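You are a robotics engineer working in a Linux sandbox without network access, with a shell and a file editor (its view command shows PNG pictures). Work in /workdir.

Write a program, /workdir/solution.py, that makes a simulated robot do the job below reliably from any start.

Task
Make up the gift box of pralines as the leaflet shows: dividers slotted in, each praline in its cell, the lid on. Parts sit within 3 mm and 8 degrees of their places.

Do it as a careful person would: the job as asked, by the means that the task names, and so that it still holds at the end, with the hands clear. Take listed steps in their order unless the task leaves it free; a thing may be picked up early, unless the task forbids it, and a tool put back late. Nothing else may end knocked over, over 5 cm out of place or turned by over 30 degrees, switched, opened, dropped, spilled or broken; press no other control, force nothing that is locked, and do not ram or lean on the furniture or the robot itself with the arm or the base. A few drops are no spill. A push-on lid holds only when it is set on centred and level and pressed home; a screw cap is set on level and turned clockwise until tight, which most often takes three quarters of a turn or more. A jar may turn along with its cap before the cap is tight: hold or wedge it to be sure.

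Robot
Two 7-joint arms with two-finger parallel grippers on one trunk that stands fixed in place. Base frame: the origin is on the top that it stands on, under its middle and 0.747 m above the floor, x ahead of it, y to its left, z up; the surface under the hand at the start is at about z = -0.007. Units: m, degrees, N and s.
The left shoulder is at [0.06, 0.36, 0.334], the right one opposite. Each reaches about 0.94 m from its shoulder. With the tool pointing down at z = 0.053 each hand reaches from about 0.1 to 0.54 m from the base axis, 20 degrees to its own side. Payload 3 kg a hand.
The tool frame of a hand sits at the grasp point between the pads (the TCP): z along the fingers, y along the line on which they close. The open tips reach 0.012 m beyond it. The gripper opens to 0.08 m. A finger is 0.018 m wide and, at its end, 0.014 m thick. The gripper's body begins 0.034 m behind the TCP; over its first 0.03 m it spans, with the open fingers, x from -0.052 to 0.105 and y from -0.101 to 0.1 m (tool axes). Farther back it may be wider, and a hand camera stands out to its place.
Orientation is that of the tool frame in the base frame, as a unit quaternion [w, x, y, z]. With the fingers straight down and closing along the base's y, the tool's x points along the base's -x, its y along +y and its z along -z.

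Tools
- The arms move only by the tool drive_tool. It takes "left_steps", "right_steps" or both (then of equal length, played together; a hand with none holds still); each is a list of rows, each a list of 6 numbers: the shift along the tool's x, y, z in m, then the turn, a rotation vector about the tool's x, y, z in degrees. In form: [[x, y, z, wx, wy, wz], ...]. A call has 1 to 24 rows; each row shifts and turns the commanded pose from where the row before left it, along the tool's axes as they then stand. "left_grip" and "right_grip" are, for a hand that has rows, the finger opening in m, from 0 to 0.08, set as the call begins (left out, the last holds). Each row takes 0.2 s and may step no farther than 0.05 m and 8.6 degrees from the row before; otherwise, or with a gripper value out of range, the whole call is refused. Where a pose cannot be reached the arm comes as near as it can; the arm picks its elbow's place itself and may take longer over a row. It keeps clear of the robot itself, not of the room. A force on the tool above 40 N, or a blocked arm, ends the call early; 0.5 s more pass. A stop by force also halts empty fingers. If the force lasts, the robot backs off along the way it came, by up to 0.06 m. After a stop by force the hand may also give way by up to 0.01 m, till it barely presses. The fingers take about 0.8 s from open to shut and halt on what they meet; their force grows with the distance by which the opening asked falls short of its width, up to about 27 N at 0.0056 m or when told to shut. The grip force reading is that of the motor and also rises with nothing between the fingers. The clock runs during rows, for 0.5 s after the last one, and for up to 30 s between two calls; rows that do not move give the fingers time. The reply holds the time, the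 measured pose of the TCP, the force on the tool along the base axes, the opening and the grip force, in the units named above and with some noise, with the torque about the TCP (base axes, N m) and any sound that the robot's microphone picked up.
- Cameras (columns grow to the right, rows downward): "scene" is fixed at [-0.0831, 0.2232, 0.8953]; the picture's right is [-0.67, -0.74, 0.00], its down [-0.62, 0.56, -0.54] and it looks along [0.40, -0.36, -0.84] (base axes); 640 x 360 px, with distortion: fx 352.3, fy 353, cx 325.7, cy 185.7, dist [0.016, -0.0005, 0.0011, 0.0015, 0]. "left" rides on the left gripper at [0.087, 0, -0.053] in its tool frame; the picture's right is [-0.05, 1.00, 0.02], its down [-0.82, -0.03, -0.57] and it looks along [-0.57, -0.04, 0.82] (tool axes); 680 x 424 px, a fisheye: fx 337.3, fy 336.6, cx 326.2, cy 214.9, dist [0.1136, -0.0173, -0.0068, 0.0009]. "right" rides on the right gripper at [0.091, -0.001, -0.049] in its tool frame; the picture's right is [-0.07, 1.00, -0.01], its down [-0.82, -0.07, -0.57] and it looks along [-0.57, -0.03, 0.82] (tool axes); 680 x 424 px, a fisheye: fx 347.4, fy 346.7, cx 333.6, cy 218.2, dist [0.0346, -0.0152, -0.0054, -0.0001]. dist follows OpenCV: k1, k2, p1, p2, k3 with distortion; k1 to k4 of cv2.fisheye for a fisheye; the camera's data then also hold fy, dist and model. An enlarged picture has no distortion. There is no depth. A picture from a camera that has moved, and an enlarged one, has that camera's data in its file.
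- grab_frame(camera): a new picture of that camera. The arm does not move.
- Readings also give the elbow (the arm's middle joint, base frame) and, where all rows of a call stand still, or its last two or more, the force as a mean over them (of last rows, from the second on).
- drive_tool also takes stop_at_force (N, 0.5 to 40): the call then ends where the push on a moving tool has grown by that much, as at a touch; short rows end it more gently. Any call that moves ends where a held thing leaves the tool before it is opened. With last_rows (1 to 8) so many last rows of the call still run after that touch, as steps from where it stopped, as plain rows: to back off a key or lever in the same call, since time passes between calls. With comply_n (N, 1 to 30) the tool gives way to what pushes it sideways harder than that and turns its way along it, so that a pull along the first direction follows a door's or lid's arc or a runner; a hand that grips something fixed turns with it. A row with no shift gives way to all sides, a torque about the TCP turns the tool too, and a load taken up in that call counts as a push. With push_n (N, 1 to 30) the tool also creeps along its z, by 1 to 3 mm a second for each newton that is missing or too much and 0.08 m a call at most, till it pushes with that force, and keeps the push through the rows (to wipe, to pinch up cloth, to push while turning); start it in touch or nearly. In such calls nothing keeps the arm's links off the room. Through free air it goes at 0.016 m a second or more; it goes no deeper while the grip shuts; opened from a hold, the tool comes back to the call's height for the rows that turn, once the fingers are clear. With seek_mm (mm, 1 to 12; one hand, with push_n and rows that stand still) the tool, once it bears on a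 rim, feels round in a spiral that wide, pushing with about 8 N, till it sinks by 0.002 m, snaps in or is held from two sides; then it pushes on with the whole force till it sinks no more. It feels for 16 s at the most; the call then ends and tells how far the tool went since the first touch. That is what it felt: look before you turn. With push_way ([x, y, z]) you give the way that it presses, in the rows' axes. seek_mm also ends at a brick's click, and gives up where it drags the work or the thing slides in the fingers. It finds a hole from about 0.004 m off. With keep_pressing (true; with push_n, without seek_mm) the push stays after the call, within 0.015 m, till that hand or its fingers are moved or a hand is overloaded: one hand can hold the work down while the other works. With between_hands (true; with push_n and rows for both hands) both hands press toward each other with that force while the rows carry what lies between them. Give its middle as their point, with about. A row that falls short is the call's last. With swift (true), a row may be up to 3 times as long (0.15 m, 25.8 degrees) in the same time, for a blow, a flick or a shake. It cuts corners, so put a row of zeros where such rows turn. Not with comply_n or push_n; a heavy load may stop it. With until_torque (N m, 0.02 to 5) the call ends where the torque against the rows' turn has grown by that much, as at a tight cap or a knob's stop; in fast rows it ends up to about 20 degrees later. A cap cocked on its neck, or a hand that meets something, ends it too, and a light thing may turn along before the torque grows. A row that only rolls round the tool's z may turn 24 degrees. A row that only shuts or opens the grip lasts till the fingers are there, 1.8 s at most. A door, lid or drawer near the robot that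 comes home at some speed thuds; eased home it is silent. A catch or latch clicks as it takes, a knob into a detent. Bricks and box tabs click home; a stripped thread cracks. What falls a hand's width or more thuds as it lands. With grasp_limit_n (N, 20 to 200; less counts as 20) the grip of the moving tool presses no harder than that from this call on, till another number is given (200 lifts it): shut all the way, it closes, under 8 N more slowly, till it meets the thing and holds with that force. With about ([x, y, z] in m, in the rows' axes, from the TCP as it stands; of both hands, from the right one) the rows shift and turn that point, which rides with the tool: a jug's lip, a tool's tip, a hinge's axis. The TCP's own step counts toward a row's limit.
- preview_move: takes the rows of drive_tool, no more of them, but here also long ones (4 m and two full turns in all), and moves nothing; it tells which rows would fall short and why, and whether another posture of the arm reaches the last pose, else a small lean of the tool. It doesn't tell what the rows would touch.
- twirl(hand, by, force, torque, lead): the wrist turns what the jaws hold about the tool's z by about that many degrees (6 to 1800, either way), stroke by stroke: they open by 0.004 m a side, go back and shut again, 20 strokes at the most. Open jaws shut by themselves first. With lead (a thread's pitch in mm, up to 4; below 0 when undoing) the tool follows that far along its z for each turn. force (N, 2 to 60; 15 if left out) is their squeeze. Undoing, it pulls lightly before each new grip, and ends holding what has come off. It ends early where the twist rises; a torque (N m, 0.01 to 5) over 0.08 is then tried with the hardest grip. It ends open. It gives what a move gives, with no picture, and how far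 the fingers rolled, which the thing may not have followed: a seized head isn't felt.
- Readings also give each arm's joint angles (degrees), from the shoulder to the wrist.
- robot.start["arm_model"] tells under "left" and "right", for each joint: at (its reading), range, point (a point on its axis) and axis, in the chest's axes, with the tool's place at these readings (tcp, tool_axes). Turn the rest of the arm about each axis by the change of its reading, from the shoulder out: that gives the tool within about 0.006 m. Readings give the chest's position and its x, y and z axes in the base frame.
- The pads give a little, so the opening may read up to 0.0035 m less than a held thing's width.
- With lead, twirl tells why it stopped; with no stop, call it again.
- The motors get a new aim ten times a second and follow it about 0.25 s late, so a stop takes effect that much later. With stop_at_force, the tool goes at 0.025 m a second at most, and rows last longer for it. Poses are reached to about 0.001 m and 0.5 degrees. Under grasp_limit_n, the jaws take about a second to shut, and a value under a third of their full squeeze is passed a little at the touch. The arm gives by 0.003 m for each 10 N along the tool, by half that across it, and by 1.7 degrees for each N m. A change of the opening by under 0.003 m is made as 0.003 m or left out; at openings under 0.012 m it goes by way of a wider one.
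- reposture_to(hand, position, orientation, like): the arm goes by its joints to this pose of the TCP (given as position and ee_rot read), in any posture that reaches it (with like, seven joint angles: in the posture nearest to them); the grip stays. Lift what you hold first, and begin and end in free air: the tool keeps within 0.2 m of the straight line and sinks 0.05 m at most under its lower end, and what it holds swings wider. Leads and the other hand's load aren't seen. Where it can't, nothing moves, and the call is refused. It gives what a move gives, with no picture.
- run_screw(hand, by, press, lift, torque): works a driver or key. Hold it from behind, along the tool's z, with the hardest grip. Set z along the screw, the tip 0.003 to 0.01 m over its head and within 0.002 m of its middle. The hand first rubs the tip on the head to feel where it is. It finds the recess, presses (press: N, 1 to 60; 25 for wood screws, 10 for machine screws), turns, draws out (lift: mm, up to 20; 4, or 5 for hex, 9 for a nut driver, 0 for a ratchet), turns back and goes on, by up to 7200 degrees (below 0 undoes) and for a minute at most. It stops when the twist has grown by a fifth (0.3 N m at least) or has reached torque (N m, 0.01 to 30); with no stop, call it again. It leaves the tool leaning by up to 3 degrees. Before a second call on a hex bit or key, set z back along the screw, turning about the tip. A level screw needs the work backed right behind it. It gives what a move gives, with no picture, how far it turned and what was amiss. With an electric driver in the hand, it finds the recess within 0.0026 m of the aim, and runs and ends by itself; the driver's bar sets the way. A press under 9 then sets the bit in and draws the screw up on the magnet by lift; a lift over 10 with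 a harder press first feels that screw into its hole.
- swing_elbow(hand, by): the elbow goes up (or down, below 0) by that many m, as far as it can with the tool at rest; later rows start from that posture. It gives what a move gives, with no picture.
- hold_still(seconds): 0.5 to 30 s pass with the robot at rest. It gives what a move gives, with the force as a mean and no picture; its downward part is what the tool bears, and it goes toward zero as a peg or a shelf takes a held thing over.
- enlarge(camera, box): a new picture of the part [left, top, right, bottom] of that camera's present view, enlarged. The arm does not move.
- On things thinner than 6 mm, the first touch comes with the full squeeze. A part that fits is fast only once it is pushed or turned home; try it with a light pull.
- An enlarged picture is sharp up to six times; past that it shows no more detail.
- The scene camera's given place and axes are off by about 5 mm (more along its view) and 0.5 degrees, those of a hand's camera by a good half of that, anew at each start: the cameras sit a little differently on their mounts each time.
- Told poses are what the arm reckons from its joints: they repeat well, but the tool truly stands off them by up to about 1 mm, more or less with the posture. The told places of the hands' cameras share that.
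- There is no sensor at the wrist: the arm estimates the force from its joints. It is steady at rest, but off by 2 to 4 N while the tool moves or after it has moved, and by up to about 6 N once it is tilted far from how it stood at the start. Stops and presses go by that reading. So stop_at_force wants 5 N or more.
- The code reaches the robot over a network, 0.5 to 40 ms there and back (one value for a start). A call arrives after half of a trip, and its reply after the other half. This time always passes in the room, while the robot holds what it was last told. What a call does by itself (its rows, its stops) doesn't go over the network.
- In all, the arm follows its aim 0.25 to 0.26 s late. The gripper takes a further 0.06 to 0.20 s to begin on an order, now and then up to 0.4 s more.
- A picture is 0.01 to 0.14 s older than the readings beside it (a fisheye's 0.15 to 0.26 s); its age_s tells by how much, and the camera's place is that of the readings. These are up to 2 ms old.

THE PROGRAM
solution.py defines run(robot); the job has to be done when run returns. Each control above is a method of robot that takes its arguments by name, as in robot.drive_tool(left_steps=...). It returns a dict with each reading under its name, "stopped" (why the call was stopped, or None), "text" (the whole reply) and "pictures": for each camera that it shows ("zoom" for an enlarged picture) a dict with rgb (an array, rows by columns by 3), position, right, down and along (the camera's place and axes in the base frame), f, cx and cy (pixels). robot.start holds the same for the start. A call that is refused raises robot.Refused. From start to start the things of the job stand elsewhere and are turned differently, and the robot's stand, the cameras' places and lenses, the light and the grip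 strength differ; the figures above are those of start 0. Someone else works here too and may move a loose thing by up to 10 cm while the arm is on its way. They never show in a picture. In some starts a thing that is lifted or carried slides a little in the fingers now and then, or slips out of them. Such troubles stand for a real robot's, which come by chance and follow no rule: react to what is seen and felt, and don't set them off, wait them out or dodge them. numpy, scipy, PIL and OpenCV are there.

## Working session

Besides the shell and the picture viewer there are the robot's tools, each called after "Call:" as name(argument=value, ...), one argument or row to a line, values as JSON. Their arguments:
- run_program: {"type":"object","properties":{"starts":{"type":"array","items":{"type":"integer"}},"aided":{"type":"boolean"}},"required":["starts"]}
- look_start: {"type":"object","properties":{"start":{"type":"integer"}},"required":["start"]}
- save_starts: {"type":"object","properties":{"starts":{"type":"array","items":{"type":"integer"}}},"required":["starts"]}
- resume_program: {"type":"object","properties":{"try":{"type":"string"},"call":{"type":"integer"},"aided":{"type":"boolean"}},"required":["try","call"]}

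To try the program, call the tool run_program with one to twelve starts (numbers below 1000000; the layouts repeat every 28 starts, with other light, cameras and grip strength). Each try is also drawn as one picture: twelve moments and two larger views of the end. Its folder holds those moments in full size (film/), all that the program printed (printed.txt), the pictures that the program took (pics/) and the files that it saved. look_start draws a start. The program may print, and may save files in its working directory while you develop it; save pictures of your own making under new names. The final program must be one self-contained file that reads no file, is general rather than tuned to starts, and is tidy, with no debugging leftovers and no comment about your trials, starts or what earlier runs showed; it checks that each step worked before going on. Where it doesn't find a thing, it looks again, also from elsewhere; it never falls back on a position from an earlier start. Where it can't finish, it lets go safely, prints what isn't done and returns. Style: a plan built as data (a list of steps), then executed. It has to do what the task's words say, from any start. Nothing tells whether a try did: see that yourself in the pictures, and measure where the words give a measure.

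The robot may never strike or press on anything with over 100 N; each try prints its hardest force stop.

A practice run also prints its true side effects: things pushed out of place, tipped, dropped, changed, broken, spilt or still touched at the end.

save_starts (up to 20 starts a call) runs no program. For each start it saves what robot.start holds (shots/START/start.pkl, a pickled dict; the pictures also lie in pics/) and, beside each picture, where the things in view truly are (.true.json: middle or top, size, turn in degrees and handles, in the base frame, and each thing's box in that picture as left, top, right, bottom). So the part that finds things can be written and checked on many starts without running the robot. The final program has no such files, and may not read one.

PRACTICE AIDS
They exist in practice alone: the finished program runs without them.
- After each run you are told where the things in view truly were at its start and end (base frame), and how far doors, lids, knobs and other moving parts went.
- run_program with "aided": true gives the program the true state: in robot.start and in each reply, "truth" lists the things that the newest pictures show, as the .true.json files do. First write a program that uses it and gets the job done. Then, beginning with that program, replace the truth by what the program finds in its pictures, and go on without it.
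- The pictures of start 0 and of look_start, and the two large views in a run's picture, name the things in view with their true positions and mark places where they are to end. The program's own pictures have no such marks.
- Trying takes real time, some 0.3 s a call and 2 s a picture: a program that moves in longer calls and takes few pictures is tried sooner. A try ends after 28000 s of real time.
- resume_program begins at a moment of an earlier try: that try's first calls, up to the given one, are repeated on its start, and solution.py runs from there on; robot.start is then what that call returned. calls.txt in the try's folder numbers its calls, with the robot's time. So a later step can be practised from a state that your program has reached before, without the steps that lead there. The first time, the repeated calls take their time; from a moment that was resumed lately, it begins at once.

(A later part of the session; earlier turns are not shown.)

```bash
cd /workdir; wc -l src/*.py dev/*.py | head -c 2500; cat mk.sh; cat src/a_geom.py src/b_shot.py src/c_track.py
```

```text
    93 src/a_geom.py
    75 src/b_shot.py
   149 src/c_track.py
   113 src/d_shapes.py
    68 src/e_find.py
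   184 src/f_arm.py
   120 src/g_hand.py
    29 src/h_plan.py
   374 src/i_job.py
    37 dev/base.py
    12 dev/calls.py
    45 dev/e1.py
    27 dev/e2.py
     4 dev/ed.py
    21 dev/fit_box.py
    22 dev/fit_box2.py
    21 dev/fit_pad.py
    47 dev/fit_pral.py
    44 dev/fit_things.py
     7 dev/grips.py
    61 dev/hook.py
    19 dev/judge.py
    65 dev/kin.py
    52 dev/lib.py
    16 dev/log.py
    19 dev/mont.py
    36 dev/off.py
    22 dev/ov.py
    12 dev/pics.py
    13 dev/pinches.py
    24 dev/probe_body.py
    16 dev/probe_fine.py
    28 dev/probe_grip.py
    23 dev/probe_grip2.py
    22 dev/probe_grip3.py
    23 dev/probe_grip4.py
     6 dev/probe_play.py
    10 dev/probe_prev.py
    23 dev/refus.py
    12 dev/rel.py
    24 dev/replay.py
   148 dev/survey_probe.py
    17 dev/t1.py
    23 dev/t2.py
    27 dev/t3.py
     4 dev/t_a.py
    12 dev/t_body.py
    42 dev/t_dry.py
    23 dev/t_gap.py
    29 dev/t_pral.py
    30 dev/t_reach.py
    28 dev/t_survey.py
     9 dev/x.py
     3 dev/y.py
  2413 total
cd /workdir; cat src/*.py > solution.py; if [ "$1" != final ]; then cat dev/log.py dev/hook.py >> solution.py; fi; python -m pyflakes solution.py 2>/dev/null; python -c "import ast;ast.parse(open('solution.py').read())"
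"""Make up the gift box of pralines: dividers slotted in, pralines in their cells, the lid on."""
import itertools
from collections import namedtuple

import cv2
import numpy as np
from scipy.linalg import block_diag
from scipy.spatial.transform import Rotation

MM = 0.001


# ---------------------------------------------------------------- poses (4 x 4 matrices)

def dot(a, b):
    return np.einsum("...i,...i->...", a, b)


def length(v):
    return np.sqrt(dot(v, v))


def unit(v):
    return v / np.maximum(length(v), 1e-12)[..., None]


def spin(axis, degrees):
    a = np.radians(np.asarray(degrees, float))
    i, j = (axis + 1) % 3, (axis + 2) % 3
    m = np.zeros(a.shape + (3, 3))
    m[..., axis, axis] = 1
    m[..., i, i] = m[..., j, j] = np.cos(a)
    m[..., j, i] = np.sin(a)
    m[..., i, j] = -np.sin(a)
    return m


def frame(place=(0, 0, 0), axes=np.eye(3)):
    pose = np.eye(4)
    pose[:3, :3], pose[:3, 3] = axes, place
    return pose


def flat(x, y, z, yaw=0.0):
    return frame((x, y, z), spin(2, yaw))


def turned(axis, degrees):
    return frame(axes=spin(axis, degrees))


def nudge(step):
    """The pose of a shift (m) and a rotation vector (degrees)."""
    return frame(step[:3], cv2.Rodrigues(np.radians(np.asarray(step[3:6], float)))[0])


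def step_of(pose):
    return np.r_[pose[:3, 3], Rotation.from_matrix(pose[:3, :3]).as_rotvec(degrees=True)]


def inverse(pose):
    return frame(-pose[:3, :3].T @ pose[:3, 3], pose[:3, :3].T)


def carry(pose, points):
    return np.asarray(points) @ pose[:3, :3].T + pose[:3, 3]


def raised(pose, height):
    return frame((0, 0, height)) @ pose


def yaw_of(pose):
    return np.degrees(np.arctan2(pose[1, 0], pose[0, 0]))


def tilt_of(pose):
    return np.degrees(np.arccos(np.clip(pose[2, 2], -1, 1)))


def apart(a, b):
    """Distance and angle between two poses."""
    step = step_of(inverse(a) @ b)
    return length(step[:3]), length(step[3:])


def differ(a, b, distance, angle):
    return np.greater(apart(a, b), (distance, angle)).any()


DOWN = turned(1, 180)


# ---------------------------------------------------------------- pictures

TONES = np.array([[0.33, 1.0, 0.5], [0.5, -1.0, 0.5], [0.17, 0.0, -1.0]], np.float32)
BRIGHT, RED, YELLOW = np.eye(3)
ANY = np.zeros(3)


def pierced(eye, points, blocks):
    """Which of the sight lines from the eye to the points pass through a block [low, high]."""
    hit = np.zeros(points.shape[:-1], bool)
    sight = points - eye
    limit = 1 - 0.6 * MM / length(sight)
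    pace = 1 / np.where(sight == 0, 1e-12, sight)
    for low, high in blocks:
        a, b = (low - eye) * pace, (high - eye) * pace
        enter, leave = np.minimum(a, b).max(-1), np.maximum(a, b).min(-1)
        hit |= (enter < leave) & (leave > 0) & (enter < limit)
    return hit


def gripper_blocks(opening):
    finger = np.array([[[-11, -1, -8], [11, 16, 14]], [[-11, 5, -20], [11, 30, -4]],
                       [[-13, 15, -36], [13, 48, -14]]]) * MM + [0, opening / 2, 0]
    return np.vstack([finger, finger * [1, -1, 1], np.array([[[-52, -101, -64], [34, 101, -32]]]) * MM])


def told_camera(picture):
    axes = np.column_stack([picture[k] for k in ("right", "down", "along")])
    return frame(picture["position"], Rotation.from_matrix(axes).as_matrix())


class Shot:
    """A picture as log brightness, redness and yellowness, with its camera and what blocks its view."""

    def __init__(self, picture, tool, mount, opening):
        self.camera = tool @ mount
        self.eye, self.tool, self.opening = self.camera[:3, 3], tool, opening
        self.focal = np.array([picture["f"], picture.get("fy", picture["f"])])
        self.middle = np.array([picture["cx"], picture["cy"]])
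        self.fisheye = picture.get("dist")
        self.smooth = cv2.GaussianBlur(np.asarray(picture["rgb"], np.float32), (0, 0), 0.6)
        self.tones = np.log(self.smooth + 25) @ TONES
        self.screens = [(tool, gripper_blocks(opening))]

    def pixels(self, points):
        local = carry(inverse(self.camera), points)
        if self.fisheye is None:
            return local[..., :2] / np.maximum(local[..., 2:], 1e-3) * self.focal + self.middle
        angle = np.minimum(np.arctan2(length(local[..., :2]), local[..., 2]), 1.5)
        bent = angle * np.polyval([*self.fisheye[::-1], 1], angle ** 2)
        return unit(local[..., :2]) * bent[..., None] * self.focal + self.middle

    def sample(self, pixels, image=None):
        image = self.tones if image is None else image
        grid = pixels.astype(np.float32).reshape(len(pixels), -1, 2)
        values = cv2.remap(image, grid, None, cv2.INTER_CUBIC, borderMode=cv2.BORDER_REPLICATE)
        return values.reshape(pixels.shape[:-1] + image.shape[2:])

    def sees(self, points, screens=()):
        pixels = self.pixels(points)
        seen = ((pixels > 3) & (pixels < np.array(self.tones.shape[1::-1]) - 4)).all(-1)
        seen &= unit(points - self.eye) @ self.camera[:3, 2] > 0.55
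        for pose, blocks in [*self.screens, *screens]:
            back = inverse(pose)
            seen[seen] = ~pierced(carry(back, self.eye), carry(back, points[seen]), blocks)
        return seen

    def plan(self, low, high, z, pitch):
        """The picture laid on a level plane: its points, their tones and which of them are seen."""
        x, y = np.meshgrid(np.arange(low[0], high[0], pitch), np.arange(low[1], high[1], pitch))
        points = np.stack([x, y, np.full_like(x, z)], -1)
        spread = 0.35 * pitch * self.focal[0] / max(self.eye[2] - z, 0.05)
        return points, self.sample(self.pixels(points), cv2.GaussianBlur(self.tones, (0, 0), spread)), self.sees(points)


# ---------------------------------------------------------------- fitting shapes to pictures
# A shape is a function of the eye's place that gives short pieces of edge, one a row: the piece's
# middle, its run, and the tone that is greater on its left as the eye sees it.

Fit = namedtuple("Fit", "pose scale score share doubt marks")


def edges(corners, tone, closed=False, pitch=4 * MM):
    corners = np.asarray(corners, float)
    pieces = []
    for a, b in zip(corners, np.roll(corners, -1, 0) if closed else corners[1:]):
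        count = max(1, round(length(b - a) / pitch))
        middles = a + np.outer((np.arange(count) + 0.5) / count, b - a)
        pieces.append(np.hstack([middles, np.tile(np.r_[(b - a) / count, tone], (count, 1))]))
    return np.vstack(pieces)


def outline(eye, corners, tone, pitch=4 * MM):
    """The outline of a convex body, with the body on its left."""
    along = unit(corners.mean(0) - eye)
    right = unit(np.cross(along, [0.31, 0.95, 0.02]))
    sight = corners - eye
    view = np.column_stack([sight @ right, sight @ np.cross(along, right)]) / np.maximum(sight @ along, MM)[:, None]
    order = cv2.convexHull(1000 * view.astype(np.float32), clockwise=True, returnPoints=False)[:, 0]
    return edges(corners[order], tone, True, pitch)


def rectangle(x, y, z):
    return np.array([[x, y, z], [-x, y, z], [-x, -y, z], [x, -y, z]])


def corners_of(block):
    return np.array(list(itertools.product(*np.transpose(block))))


def unhidden(eye, pieces, blocks):
    return pieces[~pierced(eye, pieces[:, :3], blocks)]


def moved(shape, pose):
    """A shape that lies at a pose in another frame."""
    def pieces_at(eye):
        pieces = shape(carry(inverse(pose), eye))
        return np.hstack([carry(pose, pieces[:, :3]), pieces[:, 3:6] @ pose[:3, :3].T, pieces[:, 6:]])
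    return pieces_at


def toned(steps, tones):
    """How far steps in tone go the expected way; where none is expected, any way counts."""
    return np.where(tones.any(-1), dot(steps, tones), 0.7 * length(steps))


def edge_profiles(shot, middles, runs, tones, reach):
    """Edge strength across each piece (0 but at its peaks) and the peaks' offsets, in pixels."""
    normals = unit(runs[:, ::-1] * [1, -1])
    across = np.arange(-reach - 2, reach + 3)
    grid = middles[:, None] + across[:, None] * normals[:, None]
    colour = sum(shot.sample(grid + k * runs[:, None], shot.smooth) for k in (-0.375, -0.125, 0.125, 0.375)) / 4
    slope = ((colour[:, 2:] - colour[:, :-2]) / (cv2.GaussianBlur(colour, (17, 1), 4)[:, 1:-1] + 25)) @ TONES
    step = toned(slope, tones[:, None])
    before, here, after = step[:, :-2], step[:, 1:-1], step[:, 2:]
    peak = (here > before) & (here >= after) & (here > 0)
    offsets = across[2:-2] + np.where(peak, 0.5 * (after - before) / np.maximum(2 * here - before - after, 1e-6), 0)
    return normals, np.where(peak, here ** 2 / (here ** 2 + 0.05 ** 2), 0), offsets


def likeliest_move(shot, middles, runs, flow, tones):
    """A narrowing random search for the move, in standard deviations, that lays most pieces on edges."""
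    dice = np.random.default_rng(0)
    some = dice.permutation(len(middles))[:200]
    middles, flow, tones = middles[some], flow[some], tones[some]
    normals = unit(runs[some, ::-1] * [1, -1]).astype(np.float32)
    span = np.sqrt(dot(flow, flow).sum(1).mean())
    best, spread = np.zeros((1, 7)), 1.3
    while spread * span > 1.5:
        width = max(0.8, 0.12 * spread * span)
        soft = cv2.GaussianBlur(shot.tones, (0, 0), 0.7 * width)
        moves = np.vstack([best, best[dice.integers(len(best), size=1200)] + spread * dice.normal(size=(1200, 7))])
        places = (middles + np.tensordot(moves, flow, (1, 1))).astype(np.float32)
        left, right = (cv2.remap(soft, places + np.float32(k) * normals, None, cv2.INTER_LINEAR, borderMode=cv2.BORDER_REPLICATE)
                       for k in (width, -width))
        step = toned(left - right, tones)
        merit = (step / (np.abs(step) + 0.15)).mean(1) - 0.001 * dot(moves, moves)
        best, spread = moves[np.argsort(-merit)[:25]], 0.62 * spread
    return best[0]


def track(shot, shape, pose, scale, slack, screens=()):
    """Fit a shape near a pose; slack is the doubt in its shift (m), its turn (degrees) and its scale."""
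    slack, move = np.asarray(slack, float), np.zeros(7)

    def placed(points, move):
        return carry(pose @ nudge(move * slack), points * scale * (1 + move[6] * slack[6]))

    for stage in range(3):
        pieces = shape(carry(inverse(pose @ nudge(move * slack)), shot.eye) / scale)
        seen = shot.sees(placed(pieces[:, :3], move), screens)
        pieces = pieces[seen]
        if len(pieces) < 8:
            return Fit(pose, scale, 0.0, 0.0, slack, None)
        points, tones = pieces[:, :3], pieces[:, 6:].astype(np.float32)
        middles = shot.pixels(placed(points, move))
        runs = 10 * (shot.pixels(placed(points + 0.1 * pieces[:, 3:6], move)) - middles)
        flow = 100 * np.stack([shot.pixels(placed(points, move + 0.01 * e)) - middles for e in np.eye(7)], 1)
        if stage == 0:
            move = likeliest_move(shot, middles, runs, flow, tones)
            continue
        normals, strength, offsets = edge_profiles(shot, middles, runs, tones, 10)
        rates, change = dot(flow, normals[:, None]), np.zeros(7)
        for width in (3.0, 2.5, 2.0, 1.5, 1.2, 1.2)[stage - 1:]:
            support = strength * np.exp(-0.5 * ((offsets - (rates @ change)[:, None]) / width) ** 2)
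            weights, found = support.max(1), offsets[np.arange(len(pieces)), support.argmax(1)]
            stiffness = rates.T @ (0.3 * weights[:, None] * rates) + np.eye(7)
            change = np.linalg.solve(stiffness, rates.T @ (0.3 * weights * found) - move)
        move = move + change
    return Fit(pose @ nudge(move * slack), scale * (1 + move[6] * slack[6]), weights.mean(), seen.mean(),
               slack * np.sqrt(np.diag(np.linalg.inv(stiffness))), (points, middles + found[:, None] * normals, normals, weights))


def search(shot, stencil, z, around, span, yaws=range(0, 180, 4)):
    """Likely level poses of a thing from its top view: stencil lists (x0, x1, y0, y1, yellowness) in mm."""
    pitch, half = 3 * MM, 56
    points, tones, seen = shot.plan(np.subtract(around[:2], span + half * pitch), np.add(around[:2], span + half * pitch), z, pitch)
    if seen.sum() < 500:
        return []
    seen = seen.astype(np.float32)
    image = (tones[..., 2] - np.median(tones[seen > 0, 2])) * seen
    y, x = np.mgrid[-3 * half:3 * half + 1, -3 * half:3 * half + 1]
    drawn = np.zeros(x.shape + (2,), np.float32)
    for x0, x1, y0, y1, value in stencil:
        drawn[(x >= x0) & (x <= x1) & (y >= y0) & (y <= y1)] = value, 1
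    drawn = cv2.GaussianBlur(drawn, (0, 0), 2.5)

    def summed(a, b):
        return cv2.matchTemplate(a, np.ascontiguousarray(b), cv2.TM_CCORR)

    found = []
    for yaw in yaws:
        copy = cv2.warpAffine(drawn, cv2.getRotationMatrix2D((3 * half, 3 * half), -yaw, 1), x.shape)[::3, ::3]
        pattern, area = copy[..., 0], copy[..., 1]
        count = np.maximum(summed(seen, area), 1)
        a, b = summed(image, area) / count, summed(seen, pattern) / count
        spread = np.abs(summed(image ** 2, area) / count - a * a) * np.abs(summed(seen, pattern ** 2) / count - b * b)
        likeness = (summed(image, pattern) / count - a * b) / np.sqrt(spread + 0.0005) * (count / area.sum()) ** 0.3
        _, merit, _, (column, row) = cv2.minMaxLoc(likeness)
        found.append((merit, *points[row + half, column + half, :2], yaw))
    return sorted(found, reverse=True)
```

```bash
cd /workdir; cat src/d_shapes.py src/e_find.py
```

```text
# ---------------------------------------------------------------- the things, at their usual size
# A thing's frame lies under its middle, with x along its length. Their common scale is measured.

def block(x, y, low, high):
    return np.array([[-x, -y, low], [x, y, high]]) * MM


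def both_ways(blocks):
    return np.vstack([blocks, blocks * [-1, -1, 1]])


RIM, FLOOR, CELL = 17.2 * MM, 3.6 * MM, 40 * MM
FLANGE, WALL = block(130.6, 50.7, 0, 3.5), block(126.5, 46.6, 3.5, 16.7)
BOX_SIDES = both_ways(np.array([[[120, -46, 3], [126, 46, 16.5]], [[-126, 40, 3], [126, 46, 16.5]]]) * MM)
BOX_STENCIL = [(-145, 145, -64, 64, 0), (-128, 128, -48, 48, 1), (-118, 118, -38, 38, 0.2)]
LONG, SHORT = block(123.15, 1.5, 0, 13.3), block(43.25, 1.5, 0, 13.3)
BOARD = block(118.5, 66, 0, 7.4)
RACK_SEATS = [flat(0, 54.6 * MM, 7.4 * MM)] + [flat(k * 38.1 * MM, -18.2 * MM, 7.4 * MM, 90) for k in range(-2, 3)]
RACK_STENCIL = [(-135, 135, -82, 82, 0), (-118, 118, -66, 66, 0.4)]
LID = block(130.5, 50.4, 0, 32.4)
KNOT, BOW = block(12, 6, 33.4, 51), block(11, 39, 33.4, 54.5)
LID_STENCIL = [(-150, 150, -70, 70, 1), (-132, 132, -52, 52, 0), (-11, 11, -52, 52, 1.2)]
TRAY_FLOOR = 4 * MM
PRALINE = block(13, 13, 0, 25.7)
LEAFLET_FACE = turned(0, 60)
LEAFLET = np.array([[-200, 0, -4], [200, 287, 0]]) * MM


def box_outline(eye):
    lip = edges(rectangle(119.9, 40, 16.7) * MM, -YELLOW, True)
    return np.vstack([outline(eye, corners_of(WALL), YELLOW),
                      unhidden(eye, outline(eye, corners_of(FLANGE), -YELLOW), [WALL]),
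                      lip[np.cross(lip[:, 3:6], eye - lip[:, :3])[:, 2] < 0],
                      unhidden(eye, edges(rectangle(119.65, 39.75, 4.2) * MM, -YELLOW, True), BOX_SIDES)])


def box_shape(eye):
    """From nearby the box also shows a dark seam between its wall and its liner."""
    return np.vstack([box_outline(eye), edges(rectangle(124.55, 44.6, 17.2) * MM, -BRIGHT, True),
                      edges(rectangle(123.7, 43.7, 16.85) * MM, BRIGHT, True)])


def divider_shape(body):
    """Its outline, and the upper edges of its ends and notches, which look darker than its top."""
    x, y, z = body[1]
    bevel, faces = (1.5 * MM, [x, 78 * MM, 38 * MM, -2 * MM]) if body is LONG else (0, [x])
    corners = np.vstack([rectangle(x, y, 0), rectangle(x, y, z - bevel), rectangle(x - bevel, y, z)])

    def shape(eye):
        return np.vstack([outline(eye, corners, YELLOW, 2 * MM), *(
            edges([[side * face, side * k * y, z - bevel] for k in (0.8, -0.8)], -BRIGHT, pitch=0.4 * MM)
            for face in faces for side in (1, -1) if 4 * MM < side * eye[0] - face < 2 * eye[2])])
    return shape


def rack_shape(filled):
    dividers = [moved(divider_shape(SHORT if k else LONG), RACK_SEATS[k]) for k in filled]
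    return lambda eye: np.vstack([outline(eye, corners_of(BOARD), ANY), *(shape(eye)[::2] for shape in dividers)])


def rack_stencil(filled):
    bars = [np.sort(carry(RACK_SEATS[k], SHORT if k else LONG), 0) / MM for k in filled]
    return RACK_STENCIL + [(low[0] - 1, high[0] + 1, low[1] - 1, high[1] + 1, 1) for low, high in bars]


def lid_shape(eye):
    band = np.array([[10.8, -50.4, 1], [10.8, -50.4, 32.4], [10.8, -44, 32.4]]) * MM
    ribbon = np.vstack([edges(band * [x, y, 1], x * y * RED, pitch=2 * MM) for x in (1, -1) for y in (1, -1)])
    return np.vstack([unhidden(eye, outline(eye, corners_of(LID), -0.6 * (YELLOW + BRIGHT)), [BOW]),
                      unhidden(eye, ribbon, [LID, BOW])])


def rings(*sizes):
    a = np.radians(np.arange(0, 360, 12))
    return np.vstack([np.column_stack([r * np.cos(a), r * np.sin(a), np.full_like(a, z)]) for r, z in sizes]) * MM


# A flavour's tones against the white of the fingers, then those of its topping against the rest.
FLAVOURS = {"white": (0.04, 0.01, 0.07, -0.98, 0.11, 0.16), "dark": (-1.3, 0.15, 0.14, 1.13, -0.02, 0.31),
            "pistachio": (-0.32, -0.12, 0.46, -0.43, -0.08, 0.09), "cherry": (-1.22, 1.17, 0.49, 0, 0, 0),
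            "orange": (-0.43, 0.44, 0.67, -0.77, 0.09, -0.03), "milk": (-0.8, 0.38, 0.36, 0.9, -0.36, -0.3)}
SWEET = rings((12.43, 10.3), (12.43, 20.2), (11.2, 22.4), (7.9, 24.3), (3.2, 25.5))
TOPPING = rings((2.75, 24.6), (3.6, 25.8), (2.75, 27), (0.6, 27.6))


def praline_shape(flavour=None):
    """The dark cup, the sweet and its topping; a light sweet also shows at the foot of the cup."""
    light, topping = (0, ANY) if flavour is None else (FLAVOURS[flavour][0] > -1, np.sign(FLAVOURS[flavour][3]) * BRIGHT)
    cup = rings((12.4, 2.65 if light else 0.8), (13.7, 10.4))

    def shape(eye):
        pieces = [unhidden(eye, outline(eye, cup, -BRIGHT), [block(9, 9, 11, 24)]), outline(eye, SWEET, ANY)]
        return np.vstack(pieces + [outline(eye, TOPPING, topping)[::2]] * (flavour != "cherry"))
    return shape


def leaflet_shape(eye):
    drawings = [(-145, 180, -11), (-48, 180, -11), (48, 177, -11), (145, 178, -11), (-48, 54, -11), (48, 65, -11), (145, 60, 0)]
    return np.vstack([edges(carry(LEAFLET_FACE @ flat(0, 143.5 * MM, 0), rectangle(200, 143.5, 0) * MM), BRIGHT - YELLOW, True, 15 * MM),
                      *(edges(carry(LEAFLET_FACE @ flat(x * MM, y * MM, 0, yaw), rectangle(42, 17, 0) * MM), -BRIGHT, True, 12 * MM)
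                        for x, y, yaw in drawings)])


def pads_shape(opening):
    lines = [([[8.85, 9.6, -5.67], [8.85, 9.6, 9.54], [8.85, 1, 9.54]], -BRIGHT),
             ([[8.85, 13.1, 9.54], [8.85, 10.1, 9.54]], BRIGHT),
             ([[8.85, 1, -5.67], [8.85, 7.5, -5.67]], ANY),
             ([[-8.85, 1, -5.67], [-8.85, 7.5, -5.67]], ANY),
             ([[-8.85, 8.74, -5.67], [8.85, 8.74, -5.67]], -BRIGHT)]
    pad = np.vstack([edges(np.array(line) * MM + [0, opening / 2, 0], tone, pitch=0.7 * MM) for line, tone in lines])
    return lambda eye: np.vstack([pad, pad * [1, -1, 1, -1, 1, -1, 1, 1, 1]])


# ---------------------------------------------------------------- finding things anew

def best_of(fits):
    return max(fits, key=lambda fit: fit.score * np.sqrt(fit.share), default=Fit(None, 1.0, 0.0, 0.0, None, None))


def is_good(fit, score):
    return fit.score > score and fit.share > 0.6


def find_flat(shot, stencil, shape, height, table, scale, around, span, full_turn=False):
    """The best fit of a level thing anywhere within span of a place."""
    guesses = []
    for _, x, y, yaw in search(shot, stencil, table + height, around, span, range(0, 360 if full_turn else 180, 4)):
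        guess = flat(x, y, table, yaw)
        if len(guesses) < 3 and all(differ(guess, other, 0.02, 15) for other in guesses):
            guesses.append(guess)
    return best_of(track(shot, shape, guess, scale, [0.004, 0.004, 0.004, 0.3, 0.3, 2, 0.02]) for guess in guesses)


def find_leaflet(shot, table):
    fits = [track(shot, leaflet_shape, flat(x, y, table, yaw), 1.05, [0.04, 0.04, 0, 0, 0, 9, 0.04])
            for x in (0.38, 0.52) for y in np.arange(-0.42, 0.15, 0.09) for yaw in (-72, -93, -115)]
    fits = sorted(fits, key=lambda fit: -fit.score * fit.share)[:4]
    return best_of(track(shot, leaflet_shape, fit.pose, fit.scale, [0.015, 0.015, 0.003, 0.3, 0.3, 4, 0.07]) for fit in fits)


def round_spots(shot, z, around, span):
    """Places on a level plane that have edges all round at a praline's radius."""
    points, tones, seen = shot.plan(np.subtract(around[:2], span), np.add(around[:2], span), z, 2 * MM)
    slopes = [cv2.Sobel(tones, -1, *axis) for axis in ((1, 0), (0, 1))]
    merit = np.zeros(seen.shape)
    for a in np.radians(np.arange(0, 360, 22.5)):
        step = length(np.cos(a) * slopes[0] + np.sin(a) * slopes[1])
        edge = cv2.dilate(seen * step ** 2 / (step ** 2 + 0.5), np.ones((3, 3)))
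        merit += np.roll(edge, np.rint([-6.5 * np.sin(a), -6.5 * np.cos(a)]).astype(int), (0, 1)) / 16
    merit = cv2.GaussianBlur(merit, (0, 0), 1)
    peaks = (merit == cv2.dilate(merit, np.ones((15, 15)))) & (merit > 0.5) & seen
    return points[peaks][np.argsort(-merit[peaks])][:30]


def flavour_of(shot, fit):
    """The flavour whose colours are nearest to a praline's, and how far off they are."""
    fingers = np.array([[8.85 * MM, side * (shot.opening / 2 + y * MM), z * MM]
                        for side in (1, -1) for y, z in ((12, -4), (12, 0), (12, 4), (14, -9), (18, -14))])
    white, shoulder, top = (np.median(shot.sample(shot.pixels(points)), 0) for points in (
        carry(shot.tool, fingers), carry(fit.pose, fit.scale * rings((6.5, 24.8), (9, 23.8), (11, 22.5))),
        carry(fit.pose, fit.scale * rings((0.7, 26.3), (1.6, 26.3)))))
    misses = {}
    for flavour, tones in FLAVOURS.items():
        spread = [0.22, 0.06, 0.1, 0.15, 0.08, 0.1] + np.abs(tones) * [0, 0.2, 0.25, 0.1, 0.1, 0.2]
        spread[3:] += 0 if tones[3] else 0.5
        misses[flavour] = length((np.r_[shoulder - white, top - shoulder] - tones) / spread)
    return min(misses.items(), key=lambda item: item[1])


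def find_pralines(shot, floor, scale, around, span):
    """Standing pralines as (sureness, flavour, pose)."""
    found = []
    for x, y, _ in round_spots(shot, floor + 12 * MM, around, span):
        fit = best_of(track(shot, praline_shape(flavour), flat(x, y, floor), scale, [0.003, 0.003, 0.001, 0, 0, 0, 0.01])
                      for flavour in (None, "cherry"))
        flavour, miss = flavour_of(shot, fit)
        if fit.score - 0.07 * miss > 0.45 and fit.share > 0.7:
            found.append((fit.score - 0.07 * miss, flavour, fit.pose))
    return found
```

```bash
cd /workdir; cat src/f_arm.py src/g_hand.py src/h_plan.py
```

```text
# ---------------------------------------------------------------- the arms' postures and paths

SHOULDER = np.array([0.06, -0.36, 0.334])
UPPER, CRANK, FORE, WRIST, TOOL = 0.316, 0.0825, 0.384, 0.088, 0.207
LIMITS = np.array([[-164, 164], [-99, 99], [-164, 164], [6, 174], [-164, 164], [-33, 179], [-209, 119]], float)
MIRROR = {"right": np.array([1.0, 1, 1]), "left": np.array([1.0, -1, 1])}

# Balls (x, y, z, radius in mm) that cover each link of the right arm, and the robot's fixed parts
# with the berth that the arms' controller keeps from them.
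LINK_BALLS = [np.array(balls) * MM for balls in (
    [(0, -80, 0, 60), (0, -30, 0, 60), (0, -40, -60, 60), (0, 0, -120, 60), (0, 0, -170, 60)],
    [(0, 30, 0, 60), (0, 80, 0, 60), (0, 40, 60, 60), (0, 0, 120, 60), (0, 0, 170, 60)],
    [(-82, 0, -100, 60), (-50, 30, -40, 55), (0, 60, 0, 55), (0, 20, 0, 55)],
    [(-80, 0, 95, 60), (0, -20, 0, 55), (0, -60, 0, 55), (-50, -30, 40, 55)],
    [(0, 0, -220, 60), (0, 50, -180, 50), (0, 80, -130, 35), (0, 90, -70, 35), (0, 70, 0, 85)],
    [(0, 0, 0, 50), (-85, 0, 10, 48), (-85, 0, -40, 68)],
    [(0, 0, -135, 47), (0, -70, -120, 25), (90, 0, -56, 20), (55, 0, -75, 15), (-40, 0, -70, 20),
     *((0, y, z, 29) for y in (-75, -40, 0, 40, 75) for z in (-85, -62))])]
FIXED_BALLS = np.array([*((x, y, z, r) for x, z, r in ((55, 40, 112), (60, 100, 97), (-20, 50, 118)) for y in (360, -360)),
                        (0, 0, 30, 70), (45, 0, 90, 38),
                        *((-11 * k - 8, 0, 120 + 50 * k, 42) for k in range(12))]) * MM
NO_BALLS = np.zeros((0, 4))


def links(side, q):
    """Frames (origin, axes) of the turret, upper arm, elbow, forearm, wrist and tool."""
    q = np.asarray(q, float)
    r1 = spin(2, q[..., 0])
    r2 = r1 @ spin(1, q[..., 1])
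    r3 = r2 @ spin(2, q[..., 2])
    r4 = r3 @ spin(1, q[..., 3])
    r5 = r4 @ spin(2, q[..., 4])
    r6 = r5 @ spin(1, q[..., 5])
    r7 = r6 @ spin(2, q[..., 6])
    shoulder = np.broadcast_to(SHOULDER, r1.shape[:-1])
    elbow = shoulder + r3 @ [CRANK, 0, UPPER]
    wrist = elbow + r4 @ [-CRANK, 0, FORE]
    tcp = wrist + r6 @ [-WRIST, 0, TOOL]
    m = MIRROR[side]
    return [(p * m, r * np.outer(m, m)) for p, r in
            ((shoulder, r1), (shoulder, r2), (elbow, r3), (elbow, r4), (wrist, r5), (wrist, r6), (tcp, r7))]


def postures(side, p, r, last):
    """Joint angles [branch, len(last), 7] that give the pose with the given last joints; nan where none."""
    m = MIRROR[side]
    p, r = p * m, r * np.outer(m, m)
    r6 = r @ spin(2, -last)
    reach = p - r6 @ [-WRIST, 0, TOOL] - SHOULDER
    a, b = np.hypot(UPPER, CRANK), np.hypot(FORE, CRANK)
    found = []
    with np.errstate(invalid="ignore"):
        q4 = np.degrees(np.arccos((dot(reach, reach) - a * a - b * b) / (2 * a * b))
                        + np.arctan2(CRANK, UPPER) + np.arctan2(CRANK, FORE))
        in4 = spin(1, -q4) @ [CRANK, 0, UPPER] + [-CRANK, 0, FORE]
        in6 = np.einsum("...ji,...j->...i", r6, reach)
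        for sign in (1, -1):
            q6 = np.degrees(sign * np.arccos(in4[..., 2] / np.hypot(in6[..., 0], in6[..., 2]))
                            - np.arctan2(in6[..., 0], in6[..., 2]))
            in5 = np.einsum("...ij,...j->...i", spin(1, q6), in6)
            q5 = np.degrees(np.arctan2(0, in4[..., 0]) - np.arctan2(in5[..., 1], in5[..., 0]))
            r3 = r6 @ spin(1, -q6) @ spin(2, -q5) @ spin(1, -q4)
            for s in (1, -1):
                q1 = np.degrees(np.arctan2(s * r3[..., 1, 2], s * r3[..., 0, 2]))
                q2 = s * np.degrees(np.arccos(np.clip(r3[..., 2, 2], -1, 1)))
                q3 = np.degrees(np.arctan2(s * r3[..., 2, 1], -s * r3[..., 2, 0]))
                found.append(np.stack([q1, q2, q3, q4, (q5 + 180) % 360 - 180, (q6 + 107) % 360 - 107, last + 0 * q4], -1))
    return np.array(found)


def tool_pose(side, q):
    return frame(*links(side, q)[-1])


def jacobian(side, q):
    """Shift (m) and turn (rad) of the tool for a radian of each joint."""
    frames = links(side, q)
    columns = []
    for (origin, axes), k in zip(frames, (2, 1, 2, 1, 2, 1, 2)):
        axis = axes[..., k] * (MIRROR[side][1] if k == 2 else 1)
        columns.append(np.concatenate([np.cross(axis, frames[-1][0] - origin), axis], -1))
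    return np.stack(columns, -1)


def risen(side, q, height):
    """The postures that the least turning of the joints gives as the tool goes straight up."""
    for _ in range(5):
        q = q + np.degrees(np.linalg.pinv(jacobian(side, q))[..., 2] * height / 5)
    return q


def slack_of(q):
    return np.minimum(q - LIMITS[:, 0], LIMITS[:, 1] - q)


def balls_of(side, q, load=NO_BALLS):
    groups = [*LINK_BALLS[:-1], np.vstack([LINK_BALLS[-1], load * [*MIRROR[side], 1]])]
    middles = [origin[..., None, :] + (group[:, :3] * MIRROR[side]) @ np.swapaxes(axes, -1, -2)
               for (origin, axes), group in zip(links(side, q), groups)]
    return np.concatenate(middles, -2), np.vstack(groups)[:, 3]


class Room:
    """What one arm has to keep clear of: the robot, the table and the blocks (pose, [low, high]) on it."""

    def __init__(self, side, other_posture, table, blocks, balked=()):
        self.side, self.table, self.balked = side, table, balked
        middles, radii = balls_of("left" if side == "right" else "right", other_posture)
        self.balls = np.vstack([np.column_stack([middles, radii + 0.034]), FIXED_BALLS])
        self.blocks = [(inverse(pose @ frame(body.mean(0))), np.ptp(body, axis=0) / 2) for pose, body in blocks]

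    def gaps(self, q, load=NO_BALLS):
        """The free space round each ball of the arm and its load."""
        middles, radii = balls_of(self.side, q, load)
        moving, hand = middles[..., 10:, :], middles[..., 22:, :]
        robot = (length(moving[..., None, :] - self.balls[:, :3]) - self.balls[:, 3]).min(-1)
        own = (length(hand[..., None, :] - middles[..., None, :10, :]) - radii[:10]).min(-1)
        own[..., 4:] -= 0.03
        robot[..., 12:] = np.minimum(robot[..., 12:], own)
        things = moving[..., 2] - self.table
        for back, half in self.blocks:
            beyond = np.abs(carry(back, moving)) - half
            things = np.minimum(things, length(np.maximum(beyond, 0)) + np.minimum(beyond.max(-1), 0))
        return np.minimum(things, robot) - radii[10:]

    def stances(self, pose, rise):
        """Postures with the tool so far over a pose that can go straight down to it, and their awkwardness."""
        q = postures(self.side, pose[:3, 3], pose[:3, :3], np.arange(-200.0, 112, 4)).reshape(-1, 7)
        q = q[(slack_of(np.nan_to_num(q, nan=999)) > 4).all(1)]
        ends = np.stack([q, risen(self.side, q, rise)])
        slack, gap = slack_of(ends).min(0), self.gaps(ends).min((0, 2))
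        agility = np.linalg.svd(jacobian(self.side, ends) * np.repeat([1, 0.3], 3)[:, None], compute_uv=False)[..., -1].min(0)
        cost = (3 * (np.maximum(1 - slack / [30, 25, 30, 12, 30, 20, 25], 0) ** 2).sum(1)
                + 6 * np.maximum(1 - gap / 0.03, 0) ** 2 + 6 * np.maximum(1 - agility / 0.08, 0) ** 2
                + sum(12 * np.exp(-(length(ends[1] - posture) / 45) ** 2) for posture in self.balked))
        fine = (slack.min(1) > 3) & (gap > 0.004) & (agility > 0.025)
        return ends[1, fine], cost[fine]

    def path(self, start, goal, load, attempt):
        """Postures from start to goal that keep the tool's height and lean and stay clear; None if none is found."""
        sweep = length(np.diff(links(self.side, np.linspace(start, goal, 9))[-1][0], axis=0)).sum()
        count = int(np.clip(max(np.abs(goal - start).max() / 10, sweep / 0.05) + 4 + 2 * attempt, 4, 40))
        share = np.linspace(0, 1, count + 1)[:, None]
        way = start + share * (goal - start)
        way += np.sin(np.pi * share) * np.random.default_rng(attempt).normal(size=7) * 8 * attempt
        ends = np.array([np.r_[tool_pose(self.side, q)[2]] for q in (start, goal)])
        arch = np.sqrt(np.abs(np.sin(np.pi * share))) * [0, 0, 0, max(0.08 * attempt - ends[:, 3].mean(), 0)]
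        wanted = (ends[0] + share * (ends[1] - ends[0]) + arch)[1:-1, None]
        given = self.gaps(way[[0, -1]], load).min(0)
        margin = np.minimum(given, 0.045)

        def faults(q):
            place, axes = links(self.side, q)[-1]
            bearing = (np.concatenate([axes[..., 2, :], place[..., 2:]], -1) - wanted) * [20, 20, 20, 150]
            return np.concatenate([bearing, 900 * np.maximum(margin - self.gaps(q, load), 0),
                                   2.5 * np.maximum(8 - slack_of(q), 0)], -1)

        inner = count - 1
        springs = np.kron(2 * np.eye(inner) - np.eye(inner, k=1) - np.eye(inner, k=-1), np.eye(7))
        for _ in range(40):
            tried = faults(way[1:-1, None] + 0.05 * np.eye(8, 7, -1))
            rates = (tried[:, 1:] - tried[:, :1]) / 0.05
            stiffness = springs + block_diag(*(rates @ np.swapaxes(rates, 1, 2) + 0.3 * np.eye(7)))
            pull = np.diff(way, 2, axis=0) - dot(rates, tried[:, :1])
            step = np.linalg.solve(stiffness, pull.ravel()).reshape(-1, 7)
            way[1:-1] += 0.7 * step * min(1, 12 / np.abs(step).max(initial=1e-9))
            if np.abs(step).max() < 0.3:
                break
        dense = np.vstack([way[:-1] + k * np.diff(way, axis=0) for k in (0.25, 0.5, 0.75, 1)])
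        clear = (self.gaps(dense, load) > np.minimum(given - 0.004, 0.022)).all() and slack_of(way[1:]).min() > 2
        return way if clear else None


def corners_on(way):
    """The few postures of a path between which it is nearly straight."""
    first = 0
    for last in range(2, len(way)):
        stretch = way[first:last + 1]
        if np.ptp(stretch, axis=0).max() > 40 or np.abs(stretch - np.linspace(way[first], way[last], len(stretch))).max() > 1:
            first = last - 1
            yield way[first]
    yield way[-1]


# ---------------------------------------------------------------- driving a hand

class Setback(Exception):
    """Something did not go as planned; the step is taken up again."""


class Hand:
    def __init__(self, robot, side):
        self.robot, self.side = robot, side
        self.held = self.grasp = self.in_hand = None
        self.balked = []
        self.note(robot.start)
        self.aim = self.pose
        self.told_mount = self.mount = inverse(self.pose) @ told_camera(self.picture())

    def note(self, reply):
        w, x, y, z = reply[f"{self.side}_ee_rot"]
        self.pose = frame(reply[f"{self.side}_position"], Rotation.from_quat([x, y, z, w]).as_matrix())
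        self.posture = np.array(reply[f"{self.side}_joint angles"], float)
        self.opening, self.squeeze = reply[f"{self.side}_opening"], reply[f"{self.side}_finger_force"]
        self.stopped = reply["stopped"]

    def drive(self, rows, grip=None, **options):
        if grip is not None:
            options[f"{self.side}_grip"] = float(np.clip(grip, 0, 0.08))
        self.note(self.robot.drive_tool(**{f"{self.side}_steps": np.asarray(rows, float).tolist()}, **options))

    def grip(self, opening, **options):
        self.drive(np.zeros((1, 6)), opening, **options)

    def pause(self):
        self.note(self.robot.hold_still(seconds=0.5))

    def pinch(self, width):
        """Hold something soft lightly: close up to it, then to a bare touch, then by the jaws' smallest step."""
        for opening in width + np.array([3, -0.55, -3.6]) * MM:
            self.grip(opening)

    def is_holding(self):
        return self.opening > 1.5 * MM and self.squeeze > 1.5

    def arrive(self, goal):
        """Rows go on from the commanded pose, which is known better than the measured one unless the arm fell short."""
        self.aim = self.pose if self.stopped or differ(self.pose, goal, 1.3 * MM, 0.7) else goal

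    def move(self, *goals, pace=0.02, **options):
        """Go straight through poses, at most pace metres a row; with stop_at_force, a touch may end it."""
        poses = [self.aim]
        for start, goal in zip((self.aim, *goals), goals):
            step = step_of(inverse(start) @ goal)
            count = int(np.ceil(max(length(step[:3]), length(step[3:]) / 300, pace) / pace))
            poses += [start @ nudge(step * (k + 1) / count) for k in range(count)]
        rows = [step_of(inverse(a) @ b) for a, b in zip(poses, poses[1:] + poses[-1:])]
        for some in np.array_split(rows, -(-len(rows) // 24)):
            self.drive(some, **options)
            if self.stopped:
                break
        self.arrive(goals[-1])
        if self.stopped:
            if "stop_at_force" not in options:
                raise Setback(self.stopped)
        elif differ(self.pose, goals[-1], 0.004, 2.5):
            self.balked.append(self.posture)
            raise Setback(f"the {self.side} hand did not get to its place")

    def travel(self, goal, room):
        """Go by the joints to a posture; close to the robot itself, where that is refused, go by rows."""
        way = next((way for attempt in range(6) if (way := room.path(self.posture, goal, self.load(), attempt)) is not None), None)
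        if way is None:
            self.balked.append(goal)
            raise Setback(f"no way was found for the {self.side} arm")
        for q in corners_on(way):
            pose = tool_pose(self.side, q)
            x, y, z, w = Rotation.from_matrix(pose[:3, :3]).as_quat().tolist()
            try:
                self.note(self.robot.reposture_to(hand=self.side, position=pose[:3, 3].tolist(), orientation=[w, x, y, z], like=q.tolist()))
                self.arrive(pose)
            except self.robot.Refused:
                self.move(*(tool_pose(self.side, between) for between in np.linspace(self.posture, q, 4)[1:]))
            if self.stopped:
                raise Setback(self.stopped)

    def load(self):
        """Balls that cover the fingers and what they hold, in the tool's frame."""
        balls = [(0, side * (self.opening / 2 + y), z, radius)
                 for side in (1, -1) for y, z, radius in ((0.007, 0.002, 0.011), (0.022, -0.02, 0.016))]
        if self.held is not None:
            radius = self.held.body[1, 2] / 2
            spans = [np.linspace(-half, half, 1 + int(half / 0.018)) for half in np.maximum(self.held.body[1, :2] - radius, 0)]
            balls += [(*carry(self.in_hand, (x, y, radius)), radius) for x, y in itertools.product(*spans)]
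        return np.array(balls)

    def picture(self, window=None):
        if window is None:
            return self.robot.grab_frame(camera=self.side)["pictures"][self.side]
        return self.robot.enlarge(camera=self.side, box=window)["pictures"]["zoom"]

    def look(self, window=None):
        picture = self.picture(window)
        return Shot(picture, told_camera(picture) @ inverse(self.told_mount), self.mount, self.opening)

    def look_closer(self, shot, points, margin=12):
        """An enlarged picture of the part of the present view that shows the points."""
        pixels = shot.pixels(points)
        middle, half = (pixels.max(0) + pixels.min(0)) / 2, np.ptp(pixels, axis=0) / 2 + margin
        size = np.array(shot.tones.shape[1::-1])
        low = np.clip(middle - half, 0, size - 40)
        return self.look([int(v) for v in (*low, *np.clip(middle + half, low + 40, size))])

    def calibrate(self):
        """Find where the camera truly sits from where it sees the finger pads."""
        self.grip(0.08)
        pads = pads_shape(self.opening)
        shot = self.look_closer(self.look(), carry(self.pose, pads(None)[:, :3]), 45)
        shot.screens = []
        fit = best_of(track(shot, pads, shot.tool, 1.0, [slack, slack, slack, 0.3, 0.3, 0.3, 0]) for slack in (0.003, 0.004, 0.006))
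        if fit.score > 0.7:
            self.mount = inverse(fit.pose) @ shot.camera


# ---------------------------------------------------------------- the plan

# holds: (place along the part, height of the finger tips) in mm; turns, seat_turns: the turns of the
# hand at which the part is taken and set down; gape, width: the opening before the grip and in it.
Kind = namedtuple("Kind", "body shape holds turns seat_turns gape width")
KINDS = {
    "long divider": Kind(LONG, divider_shape(LONG), [(-60, 4), (-80, 4), (-20, 4), (20, 4)], (0, 180), (0, 180), 0.02, 0.003),
    "short divider": Kind(SHORT, divider_shape(SHORT), [(18, 4), (25, 5), (-18, 4), (-25, 5)], (0, 180), (0, 180), 0.02, 0.003),
    "lid": Kind(LID, lid_shape, [(0, 36)], (90, 270), (0, 180), 0.045, 0.023),
    **{flavour: Kind(PRALINE, praline_shape(flavour), [(0, 13.8)],
                     range(0, 360, 20), (45, 135, 225, 315), 0.0335, 0.0249) for flavour in FLAVOURS}}

# The leaflet's view from above, and the order in which it has the pralines put in.
FROM_ABOVE = (("orange", "milk", "pistachio", "cherry", "white", "dark"),
              ("dark", "white", "cherry", "pistachio", "milk", "orange"))
FILLING_ORDER = ("white", "dark", "pistachio", "cherry", "orange", "milk")

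Step = namedtuple("Step", "name seat")


def make_plan():
    """The steps in the leaflet's order; a seat is (x, y, z, yaw) in the box's frame."""
    return [Step("long divider", (0, 0, FLOOR, 0)),
            *(Step("short divider", (k * CELL, 0, FLOOR, 90)) for k in range(-2, 3)),
            *(Step(flavour, ((row.index(flavour) - 2.5) * CELL, (0.5 - k) * CELL, FLOOR, 0))
              for flavour in FILLING_ORDER for k, row in enumerate(FROM_ABOVE)),
            Step("lid", (0, 0, FLANGE[1, 2], 0))]
```

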